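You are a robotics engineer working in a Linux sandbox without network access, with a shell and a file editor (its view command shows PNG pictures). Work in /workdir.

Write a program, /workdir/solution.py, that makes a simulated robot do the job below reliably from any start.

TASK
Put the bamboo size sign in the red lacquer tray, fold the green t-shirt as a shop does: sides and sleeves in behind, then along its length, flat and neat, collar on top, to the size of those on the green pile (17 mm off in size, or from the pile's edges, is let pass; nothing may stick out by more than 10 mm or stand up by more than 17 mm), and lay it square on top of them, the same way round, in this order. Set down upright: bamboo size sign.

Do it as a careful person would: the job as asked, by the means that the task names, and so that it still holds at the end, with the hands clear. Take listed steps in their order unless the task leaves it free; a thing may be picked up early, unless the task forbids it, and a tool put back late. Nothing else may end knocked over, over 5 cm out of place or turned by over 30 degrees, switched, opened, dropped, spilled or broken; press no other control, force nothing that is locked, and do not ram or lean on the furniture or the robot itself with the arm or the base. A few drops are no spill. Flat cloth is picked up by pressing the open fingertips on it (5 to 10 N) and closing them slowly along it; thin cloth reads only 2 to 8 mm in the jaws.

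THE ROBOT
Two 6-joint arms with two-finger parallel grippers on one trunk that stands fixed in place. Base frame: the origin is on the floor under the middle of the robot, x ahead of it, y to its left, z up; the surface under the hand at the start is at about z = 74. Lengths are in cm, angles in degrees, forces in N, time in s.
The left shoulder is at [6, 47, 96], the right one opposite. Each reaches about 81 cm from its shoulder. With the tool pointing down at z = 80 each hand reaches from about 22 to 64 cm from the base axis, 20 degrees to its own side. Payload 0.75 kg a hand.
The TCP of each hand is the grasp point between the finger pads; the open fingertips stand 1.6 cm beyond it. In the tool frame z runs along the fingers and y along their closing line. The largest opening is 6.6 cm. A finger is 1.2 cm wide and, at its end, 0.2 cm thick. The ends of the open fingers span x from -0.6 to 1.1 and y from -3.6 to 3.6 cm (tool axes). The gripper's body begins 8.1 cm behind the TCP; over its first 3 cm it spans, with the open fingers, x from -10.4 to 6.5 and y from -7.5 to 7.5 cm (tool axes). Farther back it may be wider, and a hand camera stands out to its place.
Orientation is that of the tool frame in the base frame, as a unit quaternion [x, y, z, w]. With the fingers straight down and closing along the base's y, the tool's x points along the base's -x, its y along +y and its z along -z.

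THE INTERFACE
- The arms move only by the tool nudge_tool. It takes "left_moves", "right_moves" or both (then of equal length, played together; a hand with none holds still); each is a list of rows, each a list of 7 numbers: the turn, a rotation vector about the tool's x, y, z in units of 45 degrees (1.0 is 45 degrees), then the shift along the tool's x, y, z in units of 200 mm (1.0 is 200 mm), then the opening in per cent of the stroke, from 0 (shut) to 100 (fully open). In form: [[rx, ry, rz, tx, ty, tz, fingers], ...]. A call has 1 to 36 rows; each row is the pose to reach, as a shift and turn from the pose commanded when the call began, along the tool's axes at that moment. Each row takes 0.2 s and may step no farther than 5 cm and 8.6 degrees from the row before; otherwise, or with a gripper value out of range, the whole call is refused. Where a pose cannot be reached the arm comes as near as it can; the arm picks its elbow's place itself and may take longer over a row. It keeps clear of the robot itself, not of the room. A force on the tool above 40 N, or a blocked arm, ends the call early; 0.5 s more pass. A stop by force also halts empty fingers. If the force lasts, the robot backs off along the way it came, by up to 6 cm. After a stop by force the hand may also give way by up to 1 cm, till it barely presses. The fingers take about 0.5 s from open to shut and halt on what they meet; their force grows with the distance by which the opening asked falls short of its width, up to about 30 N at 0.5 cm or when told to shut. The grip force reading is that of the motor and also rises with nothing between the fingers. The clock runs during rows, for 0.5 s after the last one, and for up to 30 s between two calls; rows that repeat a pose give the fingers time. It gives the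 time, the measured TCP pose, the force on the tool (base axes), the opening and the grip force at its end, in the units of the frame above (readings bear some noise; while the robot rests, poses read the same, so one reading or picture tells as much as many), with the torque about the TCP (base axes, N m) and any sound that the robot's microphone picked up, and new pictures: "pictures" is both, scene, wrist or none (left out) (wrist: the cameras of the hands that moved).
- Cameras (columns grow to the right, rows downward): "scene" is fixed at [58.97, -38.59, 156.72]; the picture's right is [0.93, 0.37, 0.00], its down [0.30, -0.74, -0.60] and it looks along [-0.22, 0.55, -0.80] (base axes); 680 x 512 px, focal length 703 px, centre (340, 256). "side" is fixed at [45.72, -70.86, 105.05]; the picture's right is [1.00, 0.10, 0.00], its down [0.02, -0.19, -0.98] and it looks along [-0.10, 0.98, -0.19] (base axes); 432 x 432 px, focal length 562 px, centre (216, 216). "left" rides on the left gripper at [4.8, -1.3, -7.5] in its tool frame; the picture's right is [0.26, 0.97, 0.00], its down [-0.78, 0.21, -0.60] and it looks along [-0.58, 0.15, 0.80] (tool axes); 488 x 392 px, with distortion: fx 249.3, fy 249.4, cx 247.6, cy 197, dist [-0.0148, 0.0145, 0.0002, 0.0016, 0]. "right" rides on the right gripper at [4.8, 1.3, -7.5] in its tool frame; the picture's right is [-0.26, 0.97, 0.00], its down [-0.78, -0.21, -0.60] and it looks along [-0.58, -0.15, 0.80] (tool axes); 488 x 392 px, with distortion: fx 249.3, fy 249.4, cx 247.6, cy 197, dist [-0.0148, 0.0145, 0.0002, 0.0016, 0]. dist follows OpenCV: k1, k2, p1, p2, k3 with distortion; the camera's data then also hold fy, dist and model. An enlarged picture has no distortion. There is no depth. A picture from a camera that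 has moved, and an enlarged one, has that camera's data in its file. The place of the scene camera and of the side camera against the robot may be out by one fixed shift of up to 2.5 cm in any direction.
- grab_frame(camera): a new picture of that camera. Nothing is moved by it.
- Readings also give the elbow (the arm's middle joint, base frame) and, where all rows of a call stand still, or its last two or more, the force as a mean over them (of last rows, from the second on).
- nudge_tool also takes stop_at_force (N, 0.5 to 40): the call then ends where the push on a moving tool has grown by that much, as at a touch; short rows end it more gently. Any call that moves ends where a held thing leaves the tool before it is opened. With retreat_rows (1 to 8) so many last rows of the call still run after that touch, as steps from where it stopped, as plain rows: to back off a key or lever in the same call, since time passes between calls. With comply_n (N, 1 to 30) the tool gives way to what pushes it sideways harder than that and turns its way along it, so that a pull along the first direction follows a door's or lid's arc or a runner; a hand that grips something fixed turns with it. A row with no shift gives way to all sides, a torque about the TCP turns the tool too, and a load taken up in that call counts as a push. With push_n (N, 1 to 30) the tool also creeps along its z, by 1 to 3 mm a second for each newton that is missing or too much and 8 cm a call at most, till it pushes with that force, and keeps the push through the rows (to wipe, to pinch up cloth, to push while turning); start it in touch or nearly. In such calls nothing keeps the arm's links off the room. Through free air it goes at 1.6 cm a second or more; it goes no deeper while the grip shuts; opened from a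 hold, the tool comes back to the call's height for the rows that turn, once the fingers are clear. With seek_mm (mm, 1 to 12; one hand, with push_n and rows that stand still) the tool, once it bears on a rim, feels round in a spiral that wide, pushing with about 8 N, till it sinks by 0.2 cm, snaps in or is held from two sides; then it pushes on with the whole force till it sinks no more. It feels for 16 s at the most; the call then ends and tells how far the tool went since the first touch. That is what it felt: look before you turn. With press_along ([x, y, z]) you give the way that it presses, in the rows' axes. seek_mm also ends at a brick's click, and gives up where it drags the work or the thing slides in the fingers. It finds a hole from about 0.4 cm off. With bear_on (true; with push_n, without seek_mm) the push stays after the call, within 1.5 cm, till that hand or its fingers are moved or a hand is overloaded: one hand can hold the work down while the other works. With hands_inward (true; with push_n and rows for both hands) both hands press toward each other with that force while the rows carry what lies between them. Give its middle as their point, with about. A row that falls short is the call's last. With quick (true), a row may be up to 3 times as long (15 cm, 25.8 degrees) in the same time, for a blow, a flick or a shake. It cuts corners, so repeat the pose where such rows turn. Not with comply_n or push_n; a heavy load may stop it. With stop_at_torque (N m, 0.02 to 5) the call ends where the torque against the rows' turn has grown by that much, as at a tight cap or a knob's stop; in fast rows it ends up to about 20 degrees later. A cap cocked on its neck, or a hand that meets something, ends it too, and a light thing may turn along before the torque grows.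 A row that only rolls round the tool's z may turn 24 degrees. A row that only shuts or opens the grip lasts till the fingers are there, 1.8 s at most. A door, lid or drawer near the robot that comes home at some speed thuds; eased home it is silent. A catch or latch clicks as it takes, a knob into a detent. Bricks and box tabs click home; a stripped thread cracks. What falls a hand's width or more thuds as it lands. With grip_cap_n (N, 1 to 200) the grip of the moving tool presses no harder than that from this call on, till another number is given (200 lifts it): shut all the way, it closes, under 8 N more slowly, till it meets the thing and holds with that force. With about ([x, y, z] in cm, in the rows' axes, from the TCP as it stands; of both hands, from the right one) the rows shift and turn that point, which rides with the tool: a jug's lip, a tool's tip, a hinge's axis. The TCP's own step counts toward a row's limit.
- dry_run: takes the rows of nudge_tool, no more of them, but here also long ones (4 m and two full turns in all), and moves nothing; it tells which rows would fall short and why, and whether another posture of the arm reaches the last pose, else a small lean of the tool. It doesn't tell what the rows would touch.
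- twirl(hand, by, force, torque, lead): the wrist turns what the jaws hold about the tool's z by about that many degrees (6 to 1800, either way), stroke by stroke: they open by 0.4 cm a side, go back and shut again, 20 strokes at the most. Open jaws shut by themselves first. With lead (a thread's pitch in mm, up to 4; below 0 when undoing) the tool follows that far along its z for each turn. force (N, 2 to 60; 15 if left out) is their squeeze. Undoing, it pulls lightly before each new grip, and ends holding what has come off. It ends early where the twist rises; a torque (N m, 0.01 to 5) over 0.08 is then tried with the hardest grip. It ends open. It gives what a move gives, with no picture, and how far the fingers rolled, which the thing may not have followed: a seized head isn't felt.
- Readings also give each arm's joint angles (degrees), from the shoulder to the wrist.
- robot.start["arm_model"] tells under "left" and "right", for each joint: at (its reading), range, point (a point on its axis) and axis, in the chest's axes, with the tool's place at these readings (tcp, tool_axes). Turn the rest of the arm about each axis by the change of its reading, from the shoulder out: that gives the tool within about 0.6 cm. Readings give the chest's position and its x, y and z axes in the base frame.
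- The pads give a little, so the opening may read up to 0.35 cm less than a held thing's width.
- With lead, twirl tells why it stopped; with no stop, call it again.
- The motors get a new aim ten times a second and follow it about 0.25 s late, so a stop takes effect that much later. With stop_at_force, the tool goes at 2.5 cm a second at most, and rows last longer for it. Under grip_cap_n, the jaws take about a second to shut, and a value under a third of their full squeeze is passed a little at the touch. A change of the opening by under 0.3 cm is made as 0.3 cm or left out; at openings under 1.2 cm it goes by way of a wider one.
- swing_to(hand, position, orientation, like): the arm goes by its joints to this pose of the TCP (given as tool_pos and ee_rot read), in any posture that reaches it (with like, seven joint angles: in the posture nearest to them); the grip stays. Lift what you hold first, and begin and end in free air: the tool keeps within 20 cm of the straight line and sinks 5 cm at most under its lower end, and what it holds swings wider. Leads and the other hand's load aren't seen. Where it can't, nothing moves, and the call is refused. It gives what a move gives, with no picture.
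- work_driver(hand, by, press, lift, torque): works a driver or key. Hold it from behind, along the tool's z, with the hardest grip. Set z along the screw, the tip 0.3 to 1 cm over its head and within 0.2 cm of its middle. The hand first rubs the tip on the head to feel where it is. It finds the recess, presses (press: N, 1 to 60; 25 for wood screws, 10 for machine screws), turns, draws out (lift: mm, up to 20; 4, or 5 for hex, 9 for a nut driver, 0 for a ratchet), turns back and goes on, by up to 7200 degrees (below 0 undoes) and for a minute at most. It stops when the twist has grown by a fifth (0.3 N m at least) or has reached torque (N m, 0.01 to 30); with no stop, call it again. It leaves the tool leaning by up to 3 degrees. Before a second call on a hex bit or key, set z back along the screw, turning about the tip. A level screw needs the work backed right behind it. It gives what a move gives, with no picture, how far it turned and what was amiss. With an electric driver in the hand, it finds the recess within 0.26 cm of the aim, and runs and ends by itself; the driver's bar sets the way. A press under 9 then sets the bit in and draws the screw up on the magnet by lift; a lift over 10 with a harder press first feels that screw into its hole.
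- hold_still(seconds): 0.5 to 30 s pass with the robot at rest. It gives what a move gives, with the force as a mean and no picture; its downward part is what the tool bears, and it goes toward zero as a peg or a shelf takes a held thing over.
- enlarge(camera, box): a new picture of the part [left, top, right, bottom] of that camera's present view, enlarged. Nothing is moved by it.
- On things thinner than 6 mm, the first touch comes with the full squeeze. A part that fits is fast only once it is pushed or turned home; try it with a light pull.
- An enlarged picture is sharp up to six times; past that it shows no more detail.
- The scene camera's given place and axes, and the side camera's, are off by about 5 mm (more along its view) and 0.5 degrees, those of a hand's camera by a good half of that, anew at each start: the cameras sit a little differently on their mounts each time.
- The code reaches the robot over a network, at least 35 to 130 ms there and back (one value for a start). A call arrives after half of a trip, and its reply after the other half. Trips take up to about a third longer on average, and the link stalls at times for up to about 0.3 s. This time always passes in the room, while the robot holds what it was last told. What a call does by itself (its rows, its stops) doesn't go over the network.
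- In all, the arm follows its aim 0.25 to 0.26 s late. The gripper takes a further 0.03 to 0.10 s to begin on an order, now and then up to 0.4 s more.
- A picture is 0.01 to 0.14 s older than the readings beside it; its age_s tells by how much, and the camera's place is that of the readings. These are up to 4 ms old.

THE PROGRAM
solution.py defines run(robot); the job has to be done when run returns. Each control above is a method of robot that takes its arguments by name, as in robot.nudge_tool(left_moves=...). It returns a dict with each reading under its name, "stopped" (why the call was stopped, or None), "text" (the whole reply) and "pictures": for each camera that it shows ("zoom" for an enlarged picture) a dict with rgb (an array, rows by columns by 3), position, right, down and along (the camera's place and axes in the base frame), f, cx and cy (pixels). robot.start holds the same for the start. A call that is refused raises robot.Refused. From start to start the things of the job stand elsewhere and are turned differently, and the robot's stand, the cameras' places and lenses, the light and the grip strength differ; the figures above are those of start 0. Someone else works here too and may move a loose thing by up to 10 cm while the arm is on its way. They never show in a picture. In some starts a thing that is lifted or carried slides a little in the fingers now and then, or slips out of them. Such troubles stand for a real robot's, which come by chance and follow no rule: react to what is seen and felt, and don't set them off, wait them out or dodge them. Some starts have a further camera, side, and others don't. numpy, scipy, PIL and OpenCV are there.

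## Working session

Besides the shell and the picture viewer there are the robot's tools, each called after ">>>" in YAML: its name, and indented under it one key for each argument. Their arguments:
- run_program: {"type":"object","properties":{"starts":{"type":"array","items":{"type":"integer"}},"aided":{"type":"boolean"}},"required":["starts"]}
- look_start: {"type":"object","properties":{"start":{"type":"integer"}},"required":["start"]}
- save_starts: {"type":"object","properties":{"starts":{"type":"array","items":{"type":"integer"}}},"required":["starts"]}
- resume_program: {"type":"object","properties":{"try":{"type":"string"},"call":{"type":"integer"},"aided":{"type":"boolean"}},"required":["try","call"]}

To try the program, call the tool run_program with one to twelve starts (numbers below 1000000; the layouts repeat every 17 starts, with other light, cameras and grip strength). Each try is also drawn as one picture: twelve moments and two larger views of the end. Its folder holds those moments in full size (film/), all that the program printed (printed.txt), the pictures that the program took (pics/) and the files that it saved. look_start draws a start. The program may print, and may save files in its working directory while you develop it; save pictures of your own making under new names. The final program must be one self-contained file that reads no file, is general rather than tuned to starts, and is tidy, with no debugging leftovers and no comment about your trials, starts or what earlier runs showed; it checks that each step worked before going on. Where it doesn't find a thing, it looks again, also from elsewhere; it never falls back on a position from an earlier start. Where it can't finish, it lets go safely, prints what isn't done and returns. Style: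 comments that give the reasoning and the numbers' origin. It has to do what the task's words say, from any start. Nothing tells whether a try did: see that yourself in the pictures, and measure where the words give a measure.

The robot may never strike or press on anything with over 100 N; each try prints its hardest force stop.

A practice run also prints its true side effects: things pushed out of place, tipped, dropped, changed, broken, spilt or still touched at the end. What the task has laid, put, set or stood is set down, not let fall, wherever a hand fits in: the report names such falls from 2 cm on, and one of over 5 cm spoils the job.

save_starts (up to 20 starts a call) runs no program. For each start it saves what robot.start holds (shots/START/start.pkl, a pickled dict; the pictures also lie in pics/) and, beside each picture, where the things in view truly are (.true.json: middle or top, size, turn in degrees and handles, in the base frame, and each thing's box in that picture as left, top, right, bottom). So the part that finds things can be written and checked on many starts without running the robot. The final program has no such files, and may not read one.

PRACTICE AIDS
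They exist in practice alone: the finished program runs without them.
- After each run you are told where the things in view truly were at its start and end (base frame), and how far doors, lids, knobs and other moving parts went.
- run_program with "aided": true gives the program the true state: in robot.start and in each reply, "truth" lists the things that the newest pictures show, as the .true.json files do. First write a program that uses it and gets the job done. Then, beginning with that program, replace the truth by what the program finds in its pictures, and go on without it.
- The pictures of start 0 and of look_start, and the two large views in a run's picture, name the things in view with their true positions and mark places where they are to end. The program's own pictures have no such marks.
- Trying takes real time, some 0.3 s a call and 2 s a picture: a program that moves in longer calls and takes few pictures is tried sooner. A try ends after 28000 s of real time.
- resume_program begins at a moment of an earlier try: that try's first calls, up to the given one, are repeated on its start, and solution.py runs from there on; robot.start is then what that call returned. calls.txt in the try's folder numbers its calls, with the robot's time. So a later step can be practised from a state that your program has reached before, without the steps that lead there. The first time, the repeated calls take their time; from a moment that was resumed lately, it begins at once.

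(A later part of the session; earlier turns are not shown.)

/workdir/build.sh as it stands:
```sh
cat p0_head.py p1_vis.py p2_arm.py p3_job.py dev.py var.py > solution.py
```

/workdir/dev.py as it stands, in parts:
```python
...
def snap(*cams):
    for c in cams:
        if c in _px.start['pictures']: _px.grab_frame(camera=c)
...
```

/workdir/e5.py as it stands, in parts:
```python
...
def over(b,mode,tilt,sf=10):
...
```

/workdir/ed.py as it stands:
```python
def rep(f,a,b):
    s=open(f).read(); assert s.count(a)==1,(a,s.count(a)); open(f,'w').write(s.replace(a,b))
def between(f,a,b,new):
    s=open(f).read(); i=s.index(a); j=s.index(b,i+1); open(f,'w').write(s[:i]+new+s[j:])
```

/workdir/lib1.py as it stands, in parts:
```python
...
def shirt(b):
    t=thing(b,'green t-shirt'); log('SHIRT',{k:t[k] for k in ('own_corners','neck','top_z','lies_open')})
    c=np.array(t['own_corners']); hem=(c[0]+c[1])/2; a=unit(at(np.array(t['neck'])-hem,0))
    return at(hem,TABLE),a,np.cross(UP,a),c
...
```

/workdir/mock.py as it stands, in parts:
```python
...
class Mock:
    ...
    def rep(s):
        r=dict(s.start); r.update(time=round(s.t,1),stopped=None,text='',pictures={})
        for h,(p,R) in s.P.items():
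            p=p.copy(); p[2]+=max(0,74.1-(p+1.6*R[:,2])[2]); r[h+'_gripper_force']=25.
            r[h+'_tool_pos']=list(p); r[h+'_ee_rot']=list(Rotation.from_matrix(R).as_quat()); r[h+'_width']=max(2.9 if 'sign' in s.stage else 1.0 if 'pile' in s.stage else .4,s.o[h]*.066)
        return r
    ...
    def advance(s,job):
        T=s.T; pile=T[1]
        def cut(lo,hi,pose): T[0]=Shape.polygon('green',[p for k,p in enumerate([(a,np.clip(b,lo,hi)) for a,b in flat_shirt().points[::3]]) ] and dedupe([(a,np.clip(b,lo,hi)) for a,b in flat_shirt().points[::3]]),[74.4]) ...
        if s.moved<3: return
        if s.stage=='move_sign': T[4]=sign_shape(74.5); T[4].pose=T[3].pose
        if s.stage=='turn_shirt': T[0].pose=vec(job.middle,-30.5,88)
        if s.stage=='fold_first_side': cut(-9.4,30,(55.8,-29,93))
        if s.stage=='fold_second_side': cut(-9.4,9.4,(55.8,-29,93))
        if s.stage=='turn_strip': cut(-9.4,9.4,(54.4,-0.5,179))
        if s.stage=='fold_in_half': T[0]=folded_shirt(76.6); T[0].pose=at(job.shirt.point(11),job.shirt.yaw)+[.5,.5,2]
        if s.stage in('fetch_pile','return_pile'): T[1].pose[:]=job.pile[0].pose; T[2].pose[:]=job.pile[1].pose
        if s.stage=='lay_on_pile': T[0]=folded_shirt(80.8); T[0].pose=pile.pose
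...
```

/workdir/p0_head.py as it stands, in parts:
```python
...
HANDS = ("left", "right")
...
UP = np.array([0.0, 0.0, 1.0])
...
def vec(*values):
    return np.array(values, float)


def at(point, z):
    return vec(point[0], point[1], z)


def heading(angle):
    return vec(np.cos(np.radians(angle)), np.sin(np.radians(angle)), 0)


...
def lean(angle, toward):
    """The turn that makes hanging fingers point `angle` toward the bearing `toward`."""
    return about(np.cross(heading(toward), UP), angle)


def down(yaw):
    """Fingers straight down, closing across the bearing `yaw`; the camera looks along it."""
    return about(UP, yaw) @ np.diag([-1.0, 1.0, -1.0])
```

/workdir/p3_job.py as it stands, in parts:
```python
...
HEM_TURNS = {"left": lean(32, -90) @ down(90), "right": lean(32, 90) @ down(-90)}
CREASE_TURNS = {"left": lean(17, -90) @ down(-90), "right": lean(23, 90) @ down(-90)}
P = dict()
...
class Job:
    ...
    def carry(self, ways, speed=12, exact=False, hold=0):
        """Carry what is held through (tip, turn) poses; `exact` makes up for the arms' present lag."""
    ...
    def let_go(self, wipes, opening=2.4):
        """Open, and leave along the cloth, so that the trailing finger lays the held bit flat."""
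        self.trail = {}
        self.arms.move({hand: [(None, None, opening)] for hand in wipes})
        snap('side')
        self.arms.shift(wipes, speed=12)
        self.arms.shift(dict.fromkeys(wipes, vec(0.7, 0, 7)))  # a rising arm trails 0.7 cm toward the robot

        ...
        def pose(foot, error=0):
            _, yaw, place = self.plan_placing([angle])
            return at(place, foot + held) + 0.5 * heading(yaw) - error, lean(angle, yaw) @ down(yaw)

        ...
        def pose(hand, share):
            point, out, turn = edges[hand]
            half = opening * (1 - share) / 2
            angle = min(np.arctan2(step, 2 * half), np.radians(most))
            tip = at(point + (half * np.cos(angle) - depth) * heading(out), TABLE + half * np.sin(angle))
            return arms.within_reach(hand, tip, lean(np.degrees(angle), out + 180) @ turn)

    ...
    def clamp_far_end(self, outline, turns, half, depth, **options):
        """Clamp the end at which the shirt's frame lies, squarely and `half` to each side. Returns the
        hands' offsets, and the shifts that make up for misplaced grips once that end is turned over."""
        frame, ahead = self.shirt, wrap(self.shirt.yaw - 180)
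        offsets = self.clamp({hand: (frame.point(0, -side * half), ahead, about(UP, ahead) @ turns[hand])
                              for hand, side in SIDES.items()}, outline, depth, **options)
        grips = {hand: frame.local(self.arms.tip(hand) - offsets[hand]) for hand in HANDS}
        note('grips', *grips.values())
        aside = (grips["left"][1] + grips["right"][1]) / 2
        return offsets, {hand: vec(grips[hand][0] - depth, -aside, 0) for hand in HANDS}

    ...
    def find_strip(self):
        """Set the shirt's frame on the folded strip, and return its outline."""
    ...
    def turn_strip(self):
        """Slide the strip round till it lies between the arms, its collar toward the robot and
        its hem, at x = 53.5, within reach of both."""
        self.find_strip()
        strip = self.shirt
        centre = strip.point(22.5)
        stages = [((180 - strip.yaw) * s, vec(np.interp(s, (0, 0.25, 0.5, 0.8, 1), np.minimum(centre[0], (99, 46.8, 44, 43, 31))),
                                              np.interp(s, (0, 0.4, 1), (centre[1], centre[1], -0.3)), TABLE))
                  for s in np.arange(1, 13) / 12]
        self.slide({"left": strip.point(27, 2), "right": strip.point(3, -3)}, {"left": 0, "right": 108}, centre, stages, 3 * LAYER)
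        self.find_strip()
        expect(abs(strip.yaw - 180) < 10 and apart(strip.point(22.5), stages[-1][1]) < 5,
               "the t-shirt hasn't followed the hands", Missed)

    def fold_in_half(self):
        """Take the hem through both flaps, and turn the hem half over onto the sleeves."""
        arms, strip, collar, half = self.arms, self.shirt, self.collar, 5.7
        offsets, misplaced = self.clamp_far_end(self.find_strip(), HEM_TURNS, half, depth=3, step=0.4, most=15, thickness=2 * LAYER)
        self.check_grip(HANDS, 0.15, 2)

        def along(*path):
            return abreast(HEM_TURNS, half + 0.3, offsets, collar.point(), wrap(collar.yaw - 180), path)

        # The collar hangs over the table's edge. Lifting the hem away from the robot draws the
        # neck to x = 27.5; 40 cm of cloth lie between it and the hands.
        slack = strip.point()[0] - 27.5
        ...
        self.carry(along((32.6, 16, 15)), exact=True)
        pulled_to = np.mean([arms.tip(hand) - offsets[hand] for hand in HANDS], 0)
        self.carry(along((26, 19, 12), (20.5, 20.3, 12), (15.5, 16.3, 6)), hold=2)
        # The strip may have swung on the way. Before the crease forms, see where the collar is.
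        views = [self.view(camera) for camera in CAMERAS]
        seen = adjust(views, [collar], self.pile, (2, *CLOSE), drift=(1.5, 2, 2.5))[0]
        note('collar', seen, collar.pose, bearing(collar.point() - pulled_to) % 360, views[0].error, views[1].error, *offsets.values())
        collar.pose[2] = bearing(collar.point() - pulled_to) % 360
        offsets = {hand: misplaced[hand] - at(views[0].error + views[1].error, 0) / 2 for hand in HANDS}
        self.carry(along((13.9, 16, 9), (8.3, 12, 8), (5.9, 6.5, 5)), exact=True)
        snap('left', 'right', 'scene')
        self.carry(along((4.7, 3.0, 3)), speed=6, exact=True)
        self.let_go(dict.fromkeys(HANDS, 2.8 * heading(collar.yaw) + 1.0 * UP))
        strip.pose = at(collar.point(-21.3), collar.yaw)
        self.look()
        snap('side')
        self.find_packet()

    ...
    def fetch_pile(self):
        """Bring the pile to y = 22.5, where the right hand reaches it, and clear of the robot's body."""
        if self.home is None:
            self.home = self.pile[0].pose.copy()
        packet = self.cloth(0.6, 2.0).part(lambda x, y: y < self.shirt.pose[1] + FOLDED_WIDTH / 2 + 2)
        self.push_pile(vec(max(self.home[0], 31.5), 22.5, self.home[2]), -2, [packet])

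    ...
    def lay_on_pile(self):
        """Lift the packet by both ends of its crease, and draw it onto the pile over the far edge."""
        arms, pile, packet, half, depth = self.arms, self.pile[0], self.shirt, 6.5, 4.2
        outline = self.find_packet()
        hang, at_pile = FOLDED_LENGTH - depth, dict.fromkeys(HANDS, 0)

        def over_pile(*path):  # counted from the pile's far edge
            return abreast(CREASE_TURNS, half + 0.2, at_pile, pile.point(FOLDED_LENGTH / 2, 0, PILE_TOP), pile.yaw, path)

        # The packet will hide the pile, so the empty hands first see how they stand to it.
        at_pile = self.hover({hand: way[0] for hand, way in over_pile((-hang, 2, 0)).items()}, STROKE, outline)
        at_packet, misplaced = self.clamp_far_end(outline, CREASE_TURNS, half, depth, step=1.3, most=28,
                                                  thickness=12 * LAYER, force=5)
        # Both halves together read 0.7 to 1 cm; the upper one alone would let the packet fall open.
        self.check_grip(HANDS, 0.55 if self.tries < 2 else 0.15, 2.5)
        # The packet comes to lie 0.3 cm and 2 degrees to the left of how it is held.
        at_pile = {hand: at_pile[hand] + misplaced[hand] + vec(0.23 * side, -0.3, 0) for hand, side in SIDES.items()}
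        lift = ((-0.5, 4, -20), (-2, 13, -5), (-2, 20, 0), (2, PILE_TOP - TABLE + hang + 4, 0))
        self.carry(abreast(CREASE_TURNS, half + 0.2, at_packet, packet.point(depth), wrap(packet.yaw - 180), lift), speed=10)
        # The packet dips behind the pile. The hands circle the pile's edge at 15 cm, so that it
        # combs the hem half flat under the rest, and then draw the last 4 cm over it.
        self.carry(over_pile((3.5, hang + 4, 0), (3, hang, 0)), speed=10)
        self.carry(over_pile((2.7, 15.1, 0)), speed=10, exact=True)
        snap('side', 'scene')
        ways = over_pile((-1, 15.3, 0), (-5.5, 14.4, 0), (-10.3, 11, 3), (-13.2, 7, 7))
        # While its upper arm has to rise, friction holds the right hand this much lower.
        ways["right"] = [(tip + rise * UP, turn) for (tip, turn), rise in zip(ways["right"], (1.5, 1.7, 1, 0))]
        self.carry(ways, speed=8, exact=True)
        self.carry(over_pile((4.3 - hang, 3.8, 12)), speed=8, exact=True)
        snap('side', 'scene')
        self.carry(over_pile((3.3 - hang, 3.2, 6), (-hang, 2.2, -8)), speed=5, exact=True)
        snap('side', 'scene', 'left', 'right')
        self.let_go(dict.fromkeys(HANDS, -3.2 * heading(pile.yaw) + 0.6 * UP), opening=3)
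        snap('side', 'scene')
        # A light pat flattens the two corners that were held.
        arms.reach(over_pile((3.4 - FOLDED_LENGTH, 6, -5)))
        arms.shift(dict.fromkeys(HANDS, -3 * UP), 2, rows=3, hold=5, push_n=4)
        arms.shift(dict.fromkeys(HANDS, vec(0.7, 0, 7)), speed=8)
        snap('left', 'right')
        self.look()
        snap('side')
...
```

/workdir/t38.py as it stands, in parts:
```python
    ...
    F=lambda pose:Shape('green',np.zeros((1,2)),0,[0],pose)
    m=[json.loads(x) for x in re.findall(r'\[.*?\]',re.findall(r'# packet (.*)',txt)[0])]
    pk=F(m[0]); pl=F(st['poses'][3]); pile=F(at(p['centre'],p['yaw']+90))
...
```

```bash
cd /workdir && cat > e10.py <<'EOF'
from ed import *
f='p3_job.py'
rep(f,'lean(23, 90) @ down(-90)','lean(28, 90) @ down(-90)')
rep(f,"hands' offsets, and the shifts that make up for misplaced grips once that end is turned over.\"\"\"","hands' offsets, and how far to one side of their places the grips have come to be.\"\"\"")
rep(f,'''        aside = (grips["left"][1] + grips["right"][1]) / 2
        return offsets, {hand: vec(grips[hand][0] - depth, -aside, 0) for hand in HANDS}''','''        return offsets, vec(0, -(grips["left"][1] + grips["right"][1]) / 2, 0)''')
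rep(f,'offsets, misplaced = self.clamp_far_end(self.find_strip()','offsets, aside = self.clamp_far_end(self.find_strip()')
rep(f,'offsets = {hand: misplaced[hand] - at(views[0].error + views[1].error, 0) / 2 for hand in HANDS}','offsets = dict.fromkeys(HANDS, aside - at(views[0].error + views[1].error, 0) / 2)')
rep(f,'along((13.9, 16, 9), (8.3, 12, 8), (5.9, 6.5, 5))','along((13.6, 16, 9), (7.9, 12, 8), (5.4, 6.5, 5))')
rep(f,'along((4.7, 3.0, 3))','along((4.2, 3.0, 3))')
rep(f,'(centre[1], centre[1], -0.3)','(centre[1], centre[1], -1.5)')
rep(f,'Bring the pile to y = 22.5','Bring the pile to y = 21.7')
rep(f,'''            self.home = self.pile[0].pose.copy()
''','''            self.home = np.maximum(self.pile[0].pose, (31.3, -np.inf, -np.inf))
''')
rep(f,'vec(max(self.home[0], 31.5), 22.5, self.home[2])','vec(self.home[0], 21.7, self.home[2])')
rep(f,'self.shirt, 6.5, 4.2','self.shirt, 7.2, 4.2')
rep(f,'at_packet, misplaced = self.clamp_far_end(outline, CREASE_TURNS, half, depth, step=1.3, most=28,\n                                                  thickness','at_packet, aside = self.clamp_far_end(outline, CREASE_TURNS, half, depth, step=1.3, most=28,\n                                              thickness')
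rep(f,'at_pile[hand] + misplaced[hand] + vec(0.23 * side, -0.3, 0)','at_pile[hand] + aside + vec(0.15 + 0.3 * side, -0.3, 0)')
between(f,'        self.carry(over_pile((3.5, hang + 4, 0)','        snap(\'side\', \'scene\')\n        self.carry(over_pile((3.3 - hang','''        self.carry(over_pile((2.8, hang + 4, 30), (2.3, hang, 33)), speed=10)
        self.carry(over_pile((2.0, 15.2, 33)), speed=10, exact=True)
        snap('side', 'scene')
        ways = over_pile((-1.5, 15.3, 29), (-5.8, 14.4, 22), (-10.5, 11, 15), (-13.2, 7, 12))
        # While its upper arm has to rise, friction holds the right hand this much lower.
        ways["right"] = [(tip + rise * UP, turn) for (tip, turn), rise in zip(ways["right"], (1.2, 1.4, 1, 0))]
        self.carry({hand: way[:2] for hand, way in ways.items()}, speed=8, exact=True)
        snap('scene')
        self.carry({hand: [(tip + arms.aim[hand][0] - way[1][0], turn) for tip, turn in way[2:]] for hand, way in ways.items()}, speed=8)
        self.carry(over_pile((4.3 - hang, 3.8, 12)), speed=8, exact=True)
''')
rep(f,'''        self.let_go(dict.fromkeys(HANDS, -3.2 * heading(pile.yaw) + 0.6 * UP), opening=3)''','''        self.let_go({hand: -3.2 * heading(pile.yaw) + rise * UP for hand, rise in zip(HANDS, (0.6, 1.8))}, opening=3)''')
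EOF
python3 e10.py; sh build.sh; python3 mock.py q 0 8 10; grep -A40 '== lay_on_pile' runs/019_start410/log.txt | cut -c1-220 | tail -26
```

```text
0 sim time 175 {'move_sign l wall': 1.3, 'turn_strip l platform': 1.7, 'fold_in_half l table': 1.0, 'fold_in_half l pile': 1.4, 'fold_in_half r table': 1.7, 'lay_on_pile l pile': 1.2}
8 sim time 175 {'turn_shirt l platform': 1.1, 'turn_shirt r platform': 1.3, 'fold_second_side l wall': 1.8, 'turn_strip l platform': 1.7, 'fold_in_half l table': 1.2, 'fold_in_half r table': 1.7}
Not done: lay the t-shirt square on the pile; an edge of the t-shirt is not where it should be.
10 sim time 138 {'fold_in_half l table': 1.3, 'fold_in_half l pile': 0.3, 'fold_in_half r table': 1.7}
[134] lay_on_pile.carry.reach t=159.7 | l [49.1, 28.8, 95.7] F=[8, -5, 2] w=0.73 g=8 | r [48.9, 16.9, 95.5] F=[-8, -6, 1] w=0.75 g=20
  # lag [-0.16, 1.56, 1.18] [0.46, 0.58, 1.36]
[135] lay_on_pile.carry.reach t=160.6 | l [48.4, 29.7, 93.2] F=[8, -4, 0] w=0.73 g=8 | r [49.1, 18.0, 93.7] F=[-2, -1, 2] w=0.76 g=20
  # lag [0.1, 1.78, 1.25] [0.5, 0.53, 0.98]
[138] lay_on_pile.carry.reach t=164.2 | l [33.4, 29.1, 85.8] F=[5, -1, -2] w=0.73 g=8 | r [33.7, 16.1, 85.4] F=[-1, -4, 1] w=0.75 g=20
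  # lag [-0.48, 0.92, 0.69] [0.04, 0.92, 0.76]
[139] lay_on_pile.carry.reach t=165.4 | l [31.8, 28.5, 82.5] F=[1, 0, 2] w=0.73 g=8 | r [32.1, 15.9, 82.4] F=[1, 1, 2] w=0.75 g=20
  # lag [-0.67, 1.18, 0.17] [0.04, 0.78, 0.4]
[142] lay_on_pile.carry.reach t=167.3 | l [26.9, 28.2, 80.2] F=[-3, 1, 2] w=0.74 g=8 | r [27.6, 15.7, 80.1] F=[-2, -2, 1] w=0.75 g=20
[147] attempt.lay_on_pile.let_go t=173.2 | l [26.9, 28.1, 80.2] F=[-1, 0, 2] w=3.04 g=0 | r [27.4, 15.6, 80.1] F=[-3, -4, 1] w=3.05 g=0
[149] lay_on_pile.let_go.shift t=174.8 | l [24.1, 28.0, 80.6] F=[4, -1, -2] w=3.04 g=0 | r [24.6, 14.8, 79.3] F=[5, 11, -3] w=2.96 g=0
[150] lay_on_pile.let_go.shift t=176.0 | l [24.1, 28.1, 87.2] F=[0, -1, -3] w=3.04 g=0 | r [24.5, 14.9, 85.7] F=[0, 1, -4] w=2.96 g=0
[153] attempt.lay_on_pile.reach t=177.1 | l [26.6, 27.4, 83.7] F=[-5, 3, 0] w=3.04 g=0 | r [26.3, 14.3, 83.4] F=[-6, -12, 0] w=2.96 g=0
[154] attempt.lay_on_pile.shift t=179.5 | l [27.2, 26.7, 79.9] F=[0, 0, 2] w=2.04 g=0 | r [26.8, 15.2, 78.8] F=[-4, -12, 6] w=1.97 g=0
[155] attempt.lay_on_pile.shift t=181.1 | l [27.1, 26.7, 86.0] F=[-1, -1, -4] w=2.04 g=0 | r [26.7, 15.2, 83.7] F=[7, 14, -2] w=1.97 g=0
[158] lay_on_pile.look.shift t=182.4 | l [27.4, 37.5, 98.1] F=[-1, 0, -3] w=2.04 g=0 | r [27.2, 5.0, 96.6] F=[3, 8, 1] w=1.97 g=0
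[159] lay_on_pile.look.travel t=185.0 | l [31.2, 38.4, 115.9] F=[-3, 2, -6] w=6.57 g=0 | r [40.0, -37.7, 114.1] F=[1, 1, -2] w=6.6 g=0
== check_pile (after call 163) cpu=3.6
  # laid 0.72 [-0.07, -0.41] -2.62
== return_pile (after call 163) cpu=3.7
[164] return_pile.push_pile.travel t=188.0 | l [36.9, 10.8, 87.6] F=[-6, 9, -1] w=6.57 g=0
[165] attempt.return_pile.push_pile t=189.3 | l [37.2, 10.4, 77.7] F=[0, -1, 2] w=6.57 g=0
[166] attempt.return_pile.push_pile t=193.3 | l [34.8, 24.2, 74.8] F=[4, -6, -3] w=6.57 g=0
[167] attempt.return_pile.push_pile t=194.7 | l [35.0, 22.4, 86.4] F=[-1, 1, -3] w=6.57 g=0
[168] push_pile.look.travel t=197.7 | l [31.1, 38.0, 115.9] F=[-6, 0, -6] w=6.57 g=0 | r [40.0, -37.8, 114.3] F=[1, 0, -1] w=6.6 g=0
  # pile [0.14, 0.49, 0.69] [33.81, 33.79, 6.02] [35.76, 35.65, 1.24] [33.58, 34.49, 3.27]
```

```bash
cd /workdir && for d in runs/019_* runs/018_*; do echo ${d#runs/} $(grep '# strip' $d/log.txt | tail -1 | cut -c10-35) $(grep '# packet' $d/log.txt | cut -d']' -f1-3 | tr -d '\n' | sed 's/# packet//g') $(grep '# pile' $d/log.txt | head -1| cut -d']' -f2); done
```

```text
019_start408 [54.67, -0.06, 182.2] [15 [48.73, 0.15, 180.95] [8.99, 8.94] [9.05, 8.94 [48.71, 0.18, 181.14] [9.09, 8.98] [8.99, 8.92 [33.5, 22.77, 1.3
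019_start409 [55.76, -1.88, 179.82] [1 [49.26, -3.29, 177.25] [9.17, 8.67] [8.83, 8.92 [49.27, -3.21, 177.43] [9.04, 8.56] [9.06, 9.02 [33.12, 23.6, -4.36
019_start410 [56.54, -0.91, 180.96] [1 [48.76, -0.83, 177.67] [8.96, 8.63] [8.66, 9.11 [48.74, -0.76, 177.75] [8.98, 8.59] [9.0, 9.19 [34.86, 23.02, 5.54
019_start411 [54.55, -1.14, 177.85] [1 [48.41, -2.24, 174.56] [9.16, 8.32] [8.89, 9.4 [48.41, -2.27, 174.4] [8.99, 8.37] [8.97, 9.42 [32.97, 23.51, -3.03
019_start412 [56.11, 0.97, 182.69] [16 [47.51, 1.31, 181.54] [9.06, 9.58] [9.05, 9.97 [47.49, 1.48, 183.33] [9.09, 9.2] [9.25, 9.25 [32.31, 22.94, -4.6
019_start413 [54.96, -0.62, 179.2] [16 [49.38, -1.77, 176.37] [9.28, 9.17] [9.0, 8.72 [49.39, -1.87, 176.04] [9.1, 9.05] [9.05, 8.84 [32.93, 22.92, 1.33
019_start416 [55.53, -1.15, 182.77] [1 [49.06, -1.54, 182.11] [8.36, 8.9] [8.38, 9.2 [49.06, -1.54, 182.46] [8.32, 8.94] [8.36, 9.3 [30.58, 23.8, 1.18
019_start418 [55.18, 0.11, 182.73] [16 [47.56, -0.29, 181.7] [8.9, 8.91] [8.84, 8.72 [47.57, -0.25, 181.96] [8.79, 8.9] [8.82, 8.76 [38.2, 23.41, 6.97
019_start420 [54.68, -0.26, 183.07] [1 [47.92, 0.02, 182.17] [8.62, 8.72] [8.58, 8.82 [47.92, 0.11, 182.43] [8.65, 8.69] [8.7, 8.85 [39.4, 23.71, -0.3
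019_start422 [55.03, -0.44, 181.15] [1 [48.67, 0.22, 179.77] [9.08, 8.56] [9.05, 9.31 [48.64, 0.18, 179.54] [9.09, 8.63] [8.99, 9.39 [32.35, 23.03, -0.27
019_start423 [56.01, 1.05, 184.11] [16 [47.99, 0.88, 182.43] [8.85, 9.49] [8.99, 9.81 [48.02, 0.86, 182.37] [8.94, 9.45] [8.94, 9.83 [32.79, 23.1, 0.36
019_start424 [55.47, -0.35, 182.41] [1 [49.6, 0.57, 181.71] [9.28, 8.8] [9.43, 9.66 [49.59, 0.5, 181.32] [9.37, 8.9] [9.34, 9.65 [37.69, 23.63, -7.61
018_start306 [55.21, -0.11, 181.4] [16 [47.96, -0.22, 179.67] [9.27, 8.83] [9.19, 9.05 [47.97, -0.22, 179.65] [9.14, 8.84] [9.33, 9.02 [33.39, 23.16, 1.68
018_start309 [55.05, -1.61, 179.07] [1 [47.69, -1.95, 179.23] [9.07, 9.12] [9.11, 9.2 [47.7, -1.94, 179.26] [9.17, 9.05] [9.14, 9.22 [33.07, 23.48, -3.32
018_start311 [55.64, -0.3, 181.35] [17 [47.65, 0.39, 179.19] [9.39, 9.08] [9.34, 9.21 [47.65, 0.39, 178.99] [9.35, 9.03] [9.32, 9.34 [32.2, 23.51, 1.9
018_start312 [55.84, -1.27, 179.83] [1 [48.36, -1.68, 180.12] [9.17, 8.92] [8.88, 9.53 [48.38, -1.68, 180.03] [9.16, 8.89] [9.13, 9.5 [34.06, 23.23, 3.94
018_start313 [54.5, -0.05, 181.88] [16 [47.19, -1.12, 182.68] [9.3, 8.65] [9.2, 9.39 [47.21, -1.15, 182.59] [9.25, 8.71] [9.25, 9.44 [31.91, 22.56, -11.85
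018_start314 [55.77, -0.73, 181.87] [1 [48.22, -0.21, 181.28] [8.49, 7.81] [8.59, 8.27 [48.2, -0.25, 181.05] [8.61, 7.75] [8.39, 8.25 [30.64, 24.16, -0.57
018_start315 [54.87, 0.32, 183.33] [16 [47.43, 1.05, 179.71] [9.03, 8.59] [9.13, 8.82 [47.44, 0.78, 178.79] [8.94, 8.51] [8.73, 8.99 [33.07, 23.24, -5.02
018_start316 [54.93, 0.43, 182.98] [16 [47.91, -0.44, 179.05] [9.28, 8.47] [8.63, 8.8 [47.9, -0.5, 179.06] [9.0, 8.39] [9.0, 8.72 [38.17, 23.66, 6.52
018_start317 [54.87, -0.09, 181.51] [1 [47.22, -0.19, 179.35] [9.33, 9.12] [9.15, 9.48 [47.23, -0.15, 179.47] [9.28, 9.09] [9.2, 9.51 [31.89, 23.34, -4.32
018_start318 [54.59, -0.34, 182.06] [1 [48.53, -0.52, 179.63] [8.95, 8.75] [8.9, 8.9 [48.53, -0.46, 179.91] [8.97, 8.74] [8.99, 8.9 [39.05, 23.2, -1.06
018_start319 [54.4, 0.53, 183.41] [16. [47.83, 1.57, 183.43] [8.85, 8.67] [9.15, 9.24 [47.86, 1.27, 182.51] [8.75, 8.69] [8.67, 9.35 [33.16, 23.77, -0.78
018_start322 [55.32, -0.94, 181.78] [1 [46.99, -2.41, 176.99] [9.36, 9.58] [8.89, 9.57 [47.01, -2.42, 176.88] [9.14, 9.42] [9.13, 9.7 [37.64, 22.86, -8.76
```

```bash
cd /workdir && python3 - <<'EOF'
from ed import *
f='p3_job.py'
rep(f,'vec(self.home[0], 21.7, self.home[2])','vec(self.home[0], max(self.shirt.pose[1] + 22.7, 21), self.home[2])')
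rep(f,'"""Bring the pile to y = 21.7, where the right hand reaches it, and clear of the robot\'s body."""','"""Bring the pile up to 4 cm from the packet, where the right hand reaches it. With its middle\n        at x = 31.3 or more, it is clear of the robot\'s body."""')
rep('mock.py','(54.4,-0.5,179)','(55,-1.5,181)')
EOF
sh build.sh; K="fold_in_half l pile" python3 mock.py q 0 8 10
```

```text
0 sim time 175 {'move_sign l wall': 1.3, 'turn_strip l platform': 1.7, 'fold_in_half l table': 0.9, 'fold_in_half l platform': 1.7, 'fold_in_half r table': 1.5, 'lay_on_pile l pile': 0.4}
8 sim time 175 {'turn_shirt l platform': 1.1, 'turn_shirt r platform': 1.3, 'fold_second_side l wall': 1.8, 'turn_strip l platform': 1.7, 'fold_in_half l table': 0.9, 'fold_in_half r table': 1.5, 'lay_on_pile l pile': 1.6}
l pile 2.5 ([54.2, 4.5, 76.9], [-0.02, -0.57, -0.82]) ([54.2, -6.9, 76.9], [-0.07, 0.53, -0.85])
l pile 2.5 ([54.2, 4.5, 76.9], [-0.02, -0.57, -0.82]) ([54.2, -6.9, 76.9], [-0.07, 0.53, -0.85])
l pile 2.1 ([54.4, 4.9, 76.0], [-0.02, -0.57, -0.82]) ([54.5, -7.3, 76.0], [-0.07, 0.53, -0.85])
l pile 1.4 ([54.6, 5.3, 75.1], [-0.02, -0.57, -0.82]) ([54.7, -7.7, 75.1], [-0.07, 0.53, -0.85])
l pile 1.4 ([54.6, 5.3, 75.1], [-0.02, -0.57, -0.82]) ([54.7, -7.7, 75.1], [-0.07, 0.53, -0.85])
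l pile 1.4 ([54.6, 5.3, 75.1], [-0.02, -0.57, -0.82]) ([54.7, -7.7, 75.1], [-0.07, 0.53, -0.85])
l pile 1.4 ([54.6, 5.3, 75.1], [-0.02, -0.57, -0.82]) ([54.7, -7.7, 75.1], [-0.07, 0.53, -0.85])
l pile 1.4 ([54.6, 5.3, 75.1], [-0.02, -0.57, -0.82]) ([54.7, -7.7, 75.1], [-0.07, 0.53, -0.85])
l pile 1.4 ([54.6, 5.3, 75.1], [-0.02, -0.57, -0.82]) ([54.7, -7.7, 75.1], [-0.07, 0.53, -0.85])
l pile 1.4 ([54.6, 5.3, 75.1], [-0.02, -0.57, -0.82]) ([54.7, -7.7, 75.1], [-0.07, 0.53, -0.85])
l pile 1.4 ([54.6, 5.3, 75.1], [-0.02, -0.57, -0.82]) ([54.7, -7.7, 75.1], [-0.07, 0.53, -0.85])
l pile 0.9 ([53.6, 4.3, 73.7], [-0.03, -0.57, -0.82]) ([53.7, -6.8, 73.7], [-0.08, 0.53, -0.84])
l pile 0.8 ([53.2, 4.3, 73.7], [-0.05, -0.57, -0.82]) ([53.3, -6.9, 73.7], [-0.1, 0.53, -0.84])
l pile 0.8 ([52.8, 4.3, 73.7], [-0.08, -0.57, -0.82]) ([52.8, -6.9, 73.7], [-0.13, 0.53, -0.84])
l pile 0.6 ([52.3, 4.3, 73.7], [-0.1, -0.61, -0.79]) ([52.4, -6.9, 73.7], [-0.15, 0.57, -0.81])
l pile 0.5 ([51.9, 4.3, 73.6], [-0.13, -0.61, -0.78]) ([52.0, -6.9, 73.6], [-0.18, 0.57, -0.8])
l pile 0.6 ([51.5, 4.3, 73.5], [-0.15, -0.59, -0.79]) ([51.5, -6.9, 73.5], [-0.18, 0.57, -0.8])
l pile 0.5 ([51.5, 4.4, 73.7], [-0.15, -0.59, -0.79]) ([51.6, -7.0, 73.7], [-0.18, 0.57, -0.8])
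l pile 1.7 ([52.2, 4.5, 75.4], [-0.09, -0.57, -0.82]) ([52.2, -7.1, 75.4], [-0.11, 0.55, -0.82])
l pile 2.2 ([52.9, 4.6, 77.2], [-0.03, -0.55, -0.83]) ([52.9, -7.2, 77.2], [-0.05, 0.54, -0.84])
l pile 2.2 ([30.9, 4.4, 77.9], [0.06, -0.53, -0.85]) ([31.0, -7.6, 77.9], [0.05, 0.53, -0.85])
l pile 1.4 ([30.6, 4.4, 77.0], [0.05, -0.53, -0.85]) ([30.7, -7.6, 77.0], [0.04, 0.53, -0.85])
l pile 1.4 ([30.6, 4.4, 77.0], [0.05, -0.53, -0.85]) ([30.7, -7.6, 77.0], [0.04, 0.53, -0.85])
l pile 1.9 ([29.2, 4.4, 77.5], [0.05, -0.53, -0.85]) ([29.3, -7.6, 77.5], [0.04, 0.53, -0.85])
l pile 2.4 ([27.8, 4.4, 78.0], [0.05, -0.53, -0.85]) ([27.9, -7.6, 78.0], [0.04, 0.53, -0.85])
10 sim time 174 {'fold_in_half l table': 0.9, 'fold_in_half l pile': 0.5, 'fold_in_half r table': 1.5, 'lay_on_pile l pile': 0.2, 'lay_on_pile r sing': 0.8}
```

```bash
cd /workdir && K="lay_on_pile l pile" python3 mock.py q 10 | uniq | cut -c1-70; K="lay_on_pile r sing" python3 mock.py q 10 | uniq | cut -c1-130 | head -20; J=lay_on_piler python3 mock.py q 10 | tail -95 | awk 'NR%3==0' | cut -c1-110
```

```text
l pile 1.4 ([44.9, 6.2, 73.5], [-0.21, -0.31, -0.93]) ([45.7, -5.8, 73
l pile 1.2 ([44.4, 6.2, 73.5], [-0.26, -0.31, -0.91]) ([45.1, -5.9, 73
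l pile 0.8 ([43.8, 6.2, 73.5], [-0.34, -0.31, -0.89]) ([44.6, -5.9, 73
l pile 0.2 ([43.3, 6.1, 73.4], [-0.41, -0.34, -0.85]) ([44.0, -5.9, 73
l pile 0.3 ([42.8, 6.1, 73.2], [-0.43, -0.32, -0.84]) ([43.6, -6.0, 73
l pile 0.3 ([42.4, 6.1, 72.9], [-0.43, -0.32, -0.84]) ([43.1, -6.0, 72
l pile 0.3 ([42.7, 6.3, 73.6], [-0.43, -0.32, -0.84]) ([43.5, -6.4, 73
l pile 1.6 ([42.8, 6.6, 75.0], [-0.39, -0.32, -0.86]) ([43.6, -6.8, 75
10 sim time 174 {'fold_in_half l table': 0.9, 'fold_in_half l pile': 0
r sing 2.1 ([50.7, 28.1, 100.9], [0.44, -0.24, -0.86]) ([51.8, 13.4, 100.9], [0.54, 0.78, -0.32])
r sing 1.3 ([51.2, 30.0, 100.9], [0.47, -0.24, -0.85]) ([52.3, 15.3, 100.9], [0.56, 0.79, -0.25])
r sing 0.8 ([51.6, 31.9, 100.9], [0.51, -0.23, -0.83]) ([52.8, 17.2, 100.9], [0.58, 0.79, -0.17])
r sing 1.3 ([51.5, 31.8, 99.6], [0.52, -0.23, -0.82]) ([52.6, 17.2, 99.6], [0.58, 0.78, -0.22])
r sing 1.9 ([51.3, 31.8, 98.2], [0.54, -0.23, -0.81]) ([52.4, 17.2, 98.2], [0.59, 0.77, -0.26])
r sing 2.5 ([51.2, 31.8, 96.9], [0.55, -0.23, -0.8]) ([52.3, 17.2, 96.9], [0.59, 0.75, -0.31])
r sing 2.3 ([50.9, 31.8, 95.2], [0.55, -0.23, -0.8]) ([52.1, 17.1, 95.2], [0.58, 0.75, -0.32])
r sing 2.2 ([50.7, 31.8, 93.4], [0.55, -0.23, -0.8]) ([52.0, 17.1, 93.4], [0.58, 0.74, -0.34])
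10 sim time 174 {'fold_in_half l table': 0.9, 'fold_in_half l pile': 0.5, 'fold_in_half r table': 1.5, 'lay_on_pile l pile': 0.2, 
[ 33.  15.  42.  39.  76. 113.] [43.5 -6.4 73.6] [-0.44  0.44 -0.78]
[ 33.  27.  55.  37.  69. 109.] [43.8 -7.7 78. ] [-0.33  0.45 -0.83]
[ 36.  39.  66.  34.  61. 109.] [42.9 -7.7 83.4] [-0.2   0.46 -0.87]
[ 37.  49.  71.  30.  58. 111.] [42.3 -7.8 88.8] [-0.09  0.47 -0.88]
[ 38.  54.  69.  26.  61. 115.] [42.3 -7.8 94. ] [-0.03  0.47 -0.88]
[ 36.  50.  53.  24.  73. 119.] [45.3 -7.6 99.2] [-0.03  0.47 -0.88]
[ 39.  49.  49.  24.  65. 119.] [ 47.3  -3.7 100.9] [ 0.1   0.55 -0.83]
[ 44.  47.  52.  23.  45. 116.] [ 48.8   2.  100.9] [ 0.28  0.65 -0.71]
[ 48.  42.  50.  22.  27. 114.] [ 50.3   7.7 100.9] [ 0.43  0.73 -0.53]
[ 52.  33.  41.  18.  11. 114.] [ 51.8  13.4 100.9] [ 0.54  0.78 -0.32]
[ 54.  22.  28.  -9.   7. 138.] [52.6 17.2 99.6] [ 0.58  0.78 -0.22]
[ 55.  19.  27. -14.  11. 143.] [52.1 17.1 95.1] [ 0.58  0.75 -0.32]
[ 56.  22.  29.  -6.  21. 136.] [49.6 16.9 94.3] [ 0.53  0.72 -0.45]
[ 58.  26.  31.   2.  31. 134.] [45.6 16.4 94.2] [ 0.42  0.69 -0.59]
[ 59.  27.  31.   6.  41. 134.] [41.9 15.9 92.1] [ 0.3   0.64 -0.71]
[ 60.  25.  30.   8.  48. 136.] [38.9 15.6 89. ] [ 0.2   0.57 -0.79]
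[ 61.  21.  28.   9.  52. 138.] [36.9 15.3 85.2] [ 0.14  0.51 -0.85]
[ 62.  20.  31.   9.  50. 139.] [35.7 15.2 82. ] [ 0.13  0.49 -0.86]
[ 61.  19.  31.  18.  52. 136.] [33.9 15.  81.2] [-0.    0.51 -0.86]
[ 60.  18.  31.  27.  57. 134.] [31.4 14.7 80.4] [-0.16  0.51 -0.85]
[ 63.  25.  42.  28.  53. 135.] [28.2 14.3 82.2] [-0.16  0.51 -0.85]
[ 62.  28.  34.  25.  63. 140.] [28.9 14.3 89.2] [-0.16  0.51 -0.85]
[ 62.  20.  27.  22.  63. 140.] [30.6 14.6 83.2] [-0.13  0.46 -0.88]
[ 62.  18.  29.  22.  60. 139.] [30.6 14.6 81.2] [-0.13  0.46 -0.88]
[ 62.  18.  29.  22.  60. 139.] [30.6 14.6 81.2] [-0.13  0.46 -0.88]
[ 62.  20.  29.  23.  61. 139.] [30.8 14.9 83.4] [-0.12  0.48 -0.87]
[ 62.  24.  29.  23.  62. 139.] [31.2 14.9 87.6] [-0.11  0.51 -0.85]
[ 55.  53.  57.  25.  65. 132.] [31.2  3.9 99.6] [-0.11  0.51 -0.85]
[ 43.  53.  43.  19. 107.  70.] [ 34.5 -11.5 105.1] [-0.31  0.13 -0.94]
[ 32.  67.  52.   1. 113.  -6.] [ 37.9 -27.  110.7] [-0.13 -0.06 -0.99]
[ 16.  76.  56.  -0. 110. -62.] [ 40.1 -37.2 114.4] [-0. -0. -1.]
```

```bash
cd /workdir && sed -i 's/lean(17, -90) @ down(-90)/lean(12, -90) @ down(-90)/' p3_job.py && sh build.sh; python3 mock.py q 0 8 10; K="lay_on_pile hands" python3 mock.py q 0 | head -5 | cut -c1-130; cp p3_job.py old/p3_job_020.py
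```

```text
0 sim time 175 {'move_sign l wall': 1.3, 'turn_strip l platform': 1.7, 'fold_in_half l table': 0.9, 'fold_in_half l platform': 1.7, 'fold_in_half r table': 1.5, 'lay_on_pile hands': 1.7, 'lay_on_pile l pile': 0.8}
8 sim time 175 {'turn_shirt l platform': 1.1, 'turn_shirt r platform': 1.3, 'fold_second_side l wall': 1.8, 'turn_strip l platform': 1.7, 'fold_in_half l table': 0.9, 'fold_in_half r table': 1.5, 'lay_on_pile hands': 1.7, 'lay_on_pile l jump': 1.7, 'lay_on_pile l pile': 1.7}
10 sim time 174 {'fold_in_half l table': 0.9, 'fold_in_half l pile': 0.5, 'fold_in_half r table': 1.5, 'lay_on_pile hands': 1.7, 'lay_on_pile l pile': 0.7, 'lay_on_pile r sing': 0.9}
hands 1.7 ([44.4, 5.9, 73.5], [-0.21, -0.23, -0.95]) ([45.2, -6.5, 73.5], [-0.24, 0.45, -0.86])
hands 1.7 ([43.8, 5.9, 73.5], [-0.27, -0.23, -0.94]) ([44.7, -6.5, 73.5], [-0.29, 0.45, -0.84])
hands 1.7 ([43.3, 5.8, 73.5], [-0.35, -0.24, -0.91]) ([44.1, -6.5, 73.5], [-0.37, 0.44, -0.82])
hands 2.4 ([42.7, 5.8, 73.4], [-0.4, -0.29, -0.87]) ([43.6, -6.6, 73.4], [-0.45, 0.44, -0.78])
hands 2.4 ([42.3, 5.7, 73.2], [-0.4, -0.29, -0.87]) ([43.1, -6.6, 73.2], [-0.45, 0.44, -0.78])
```

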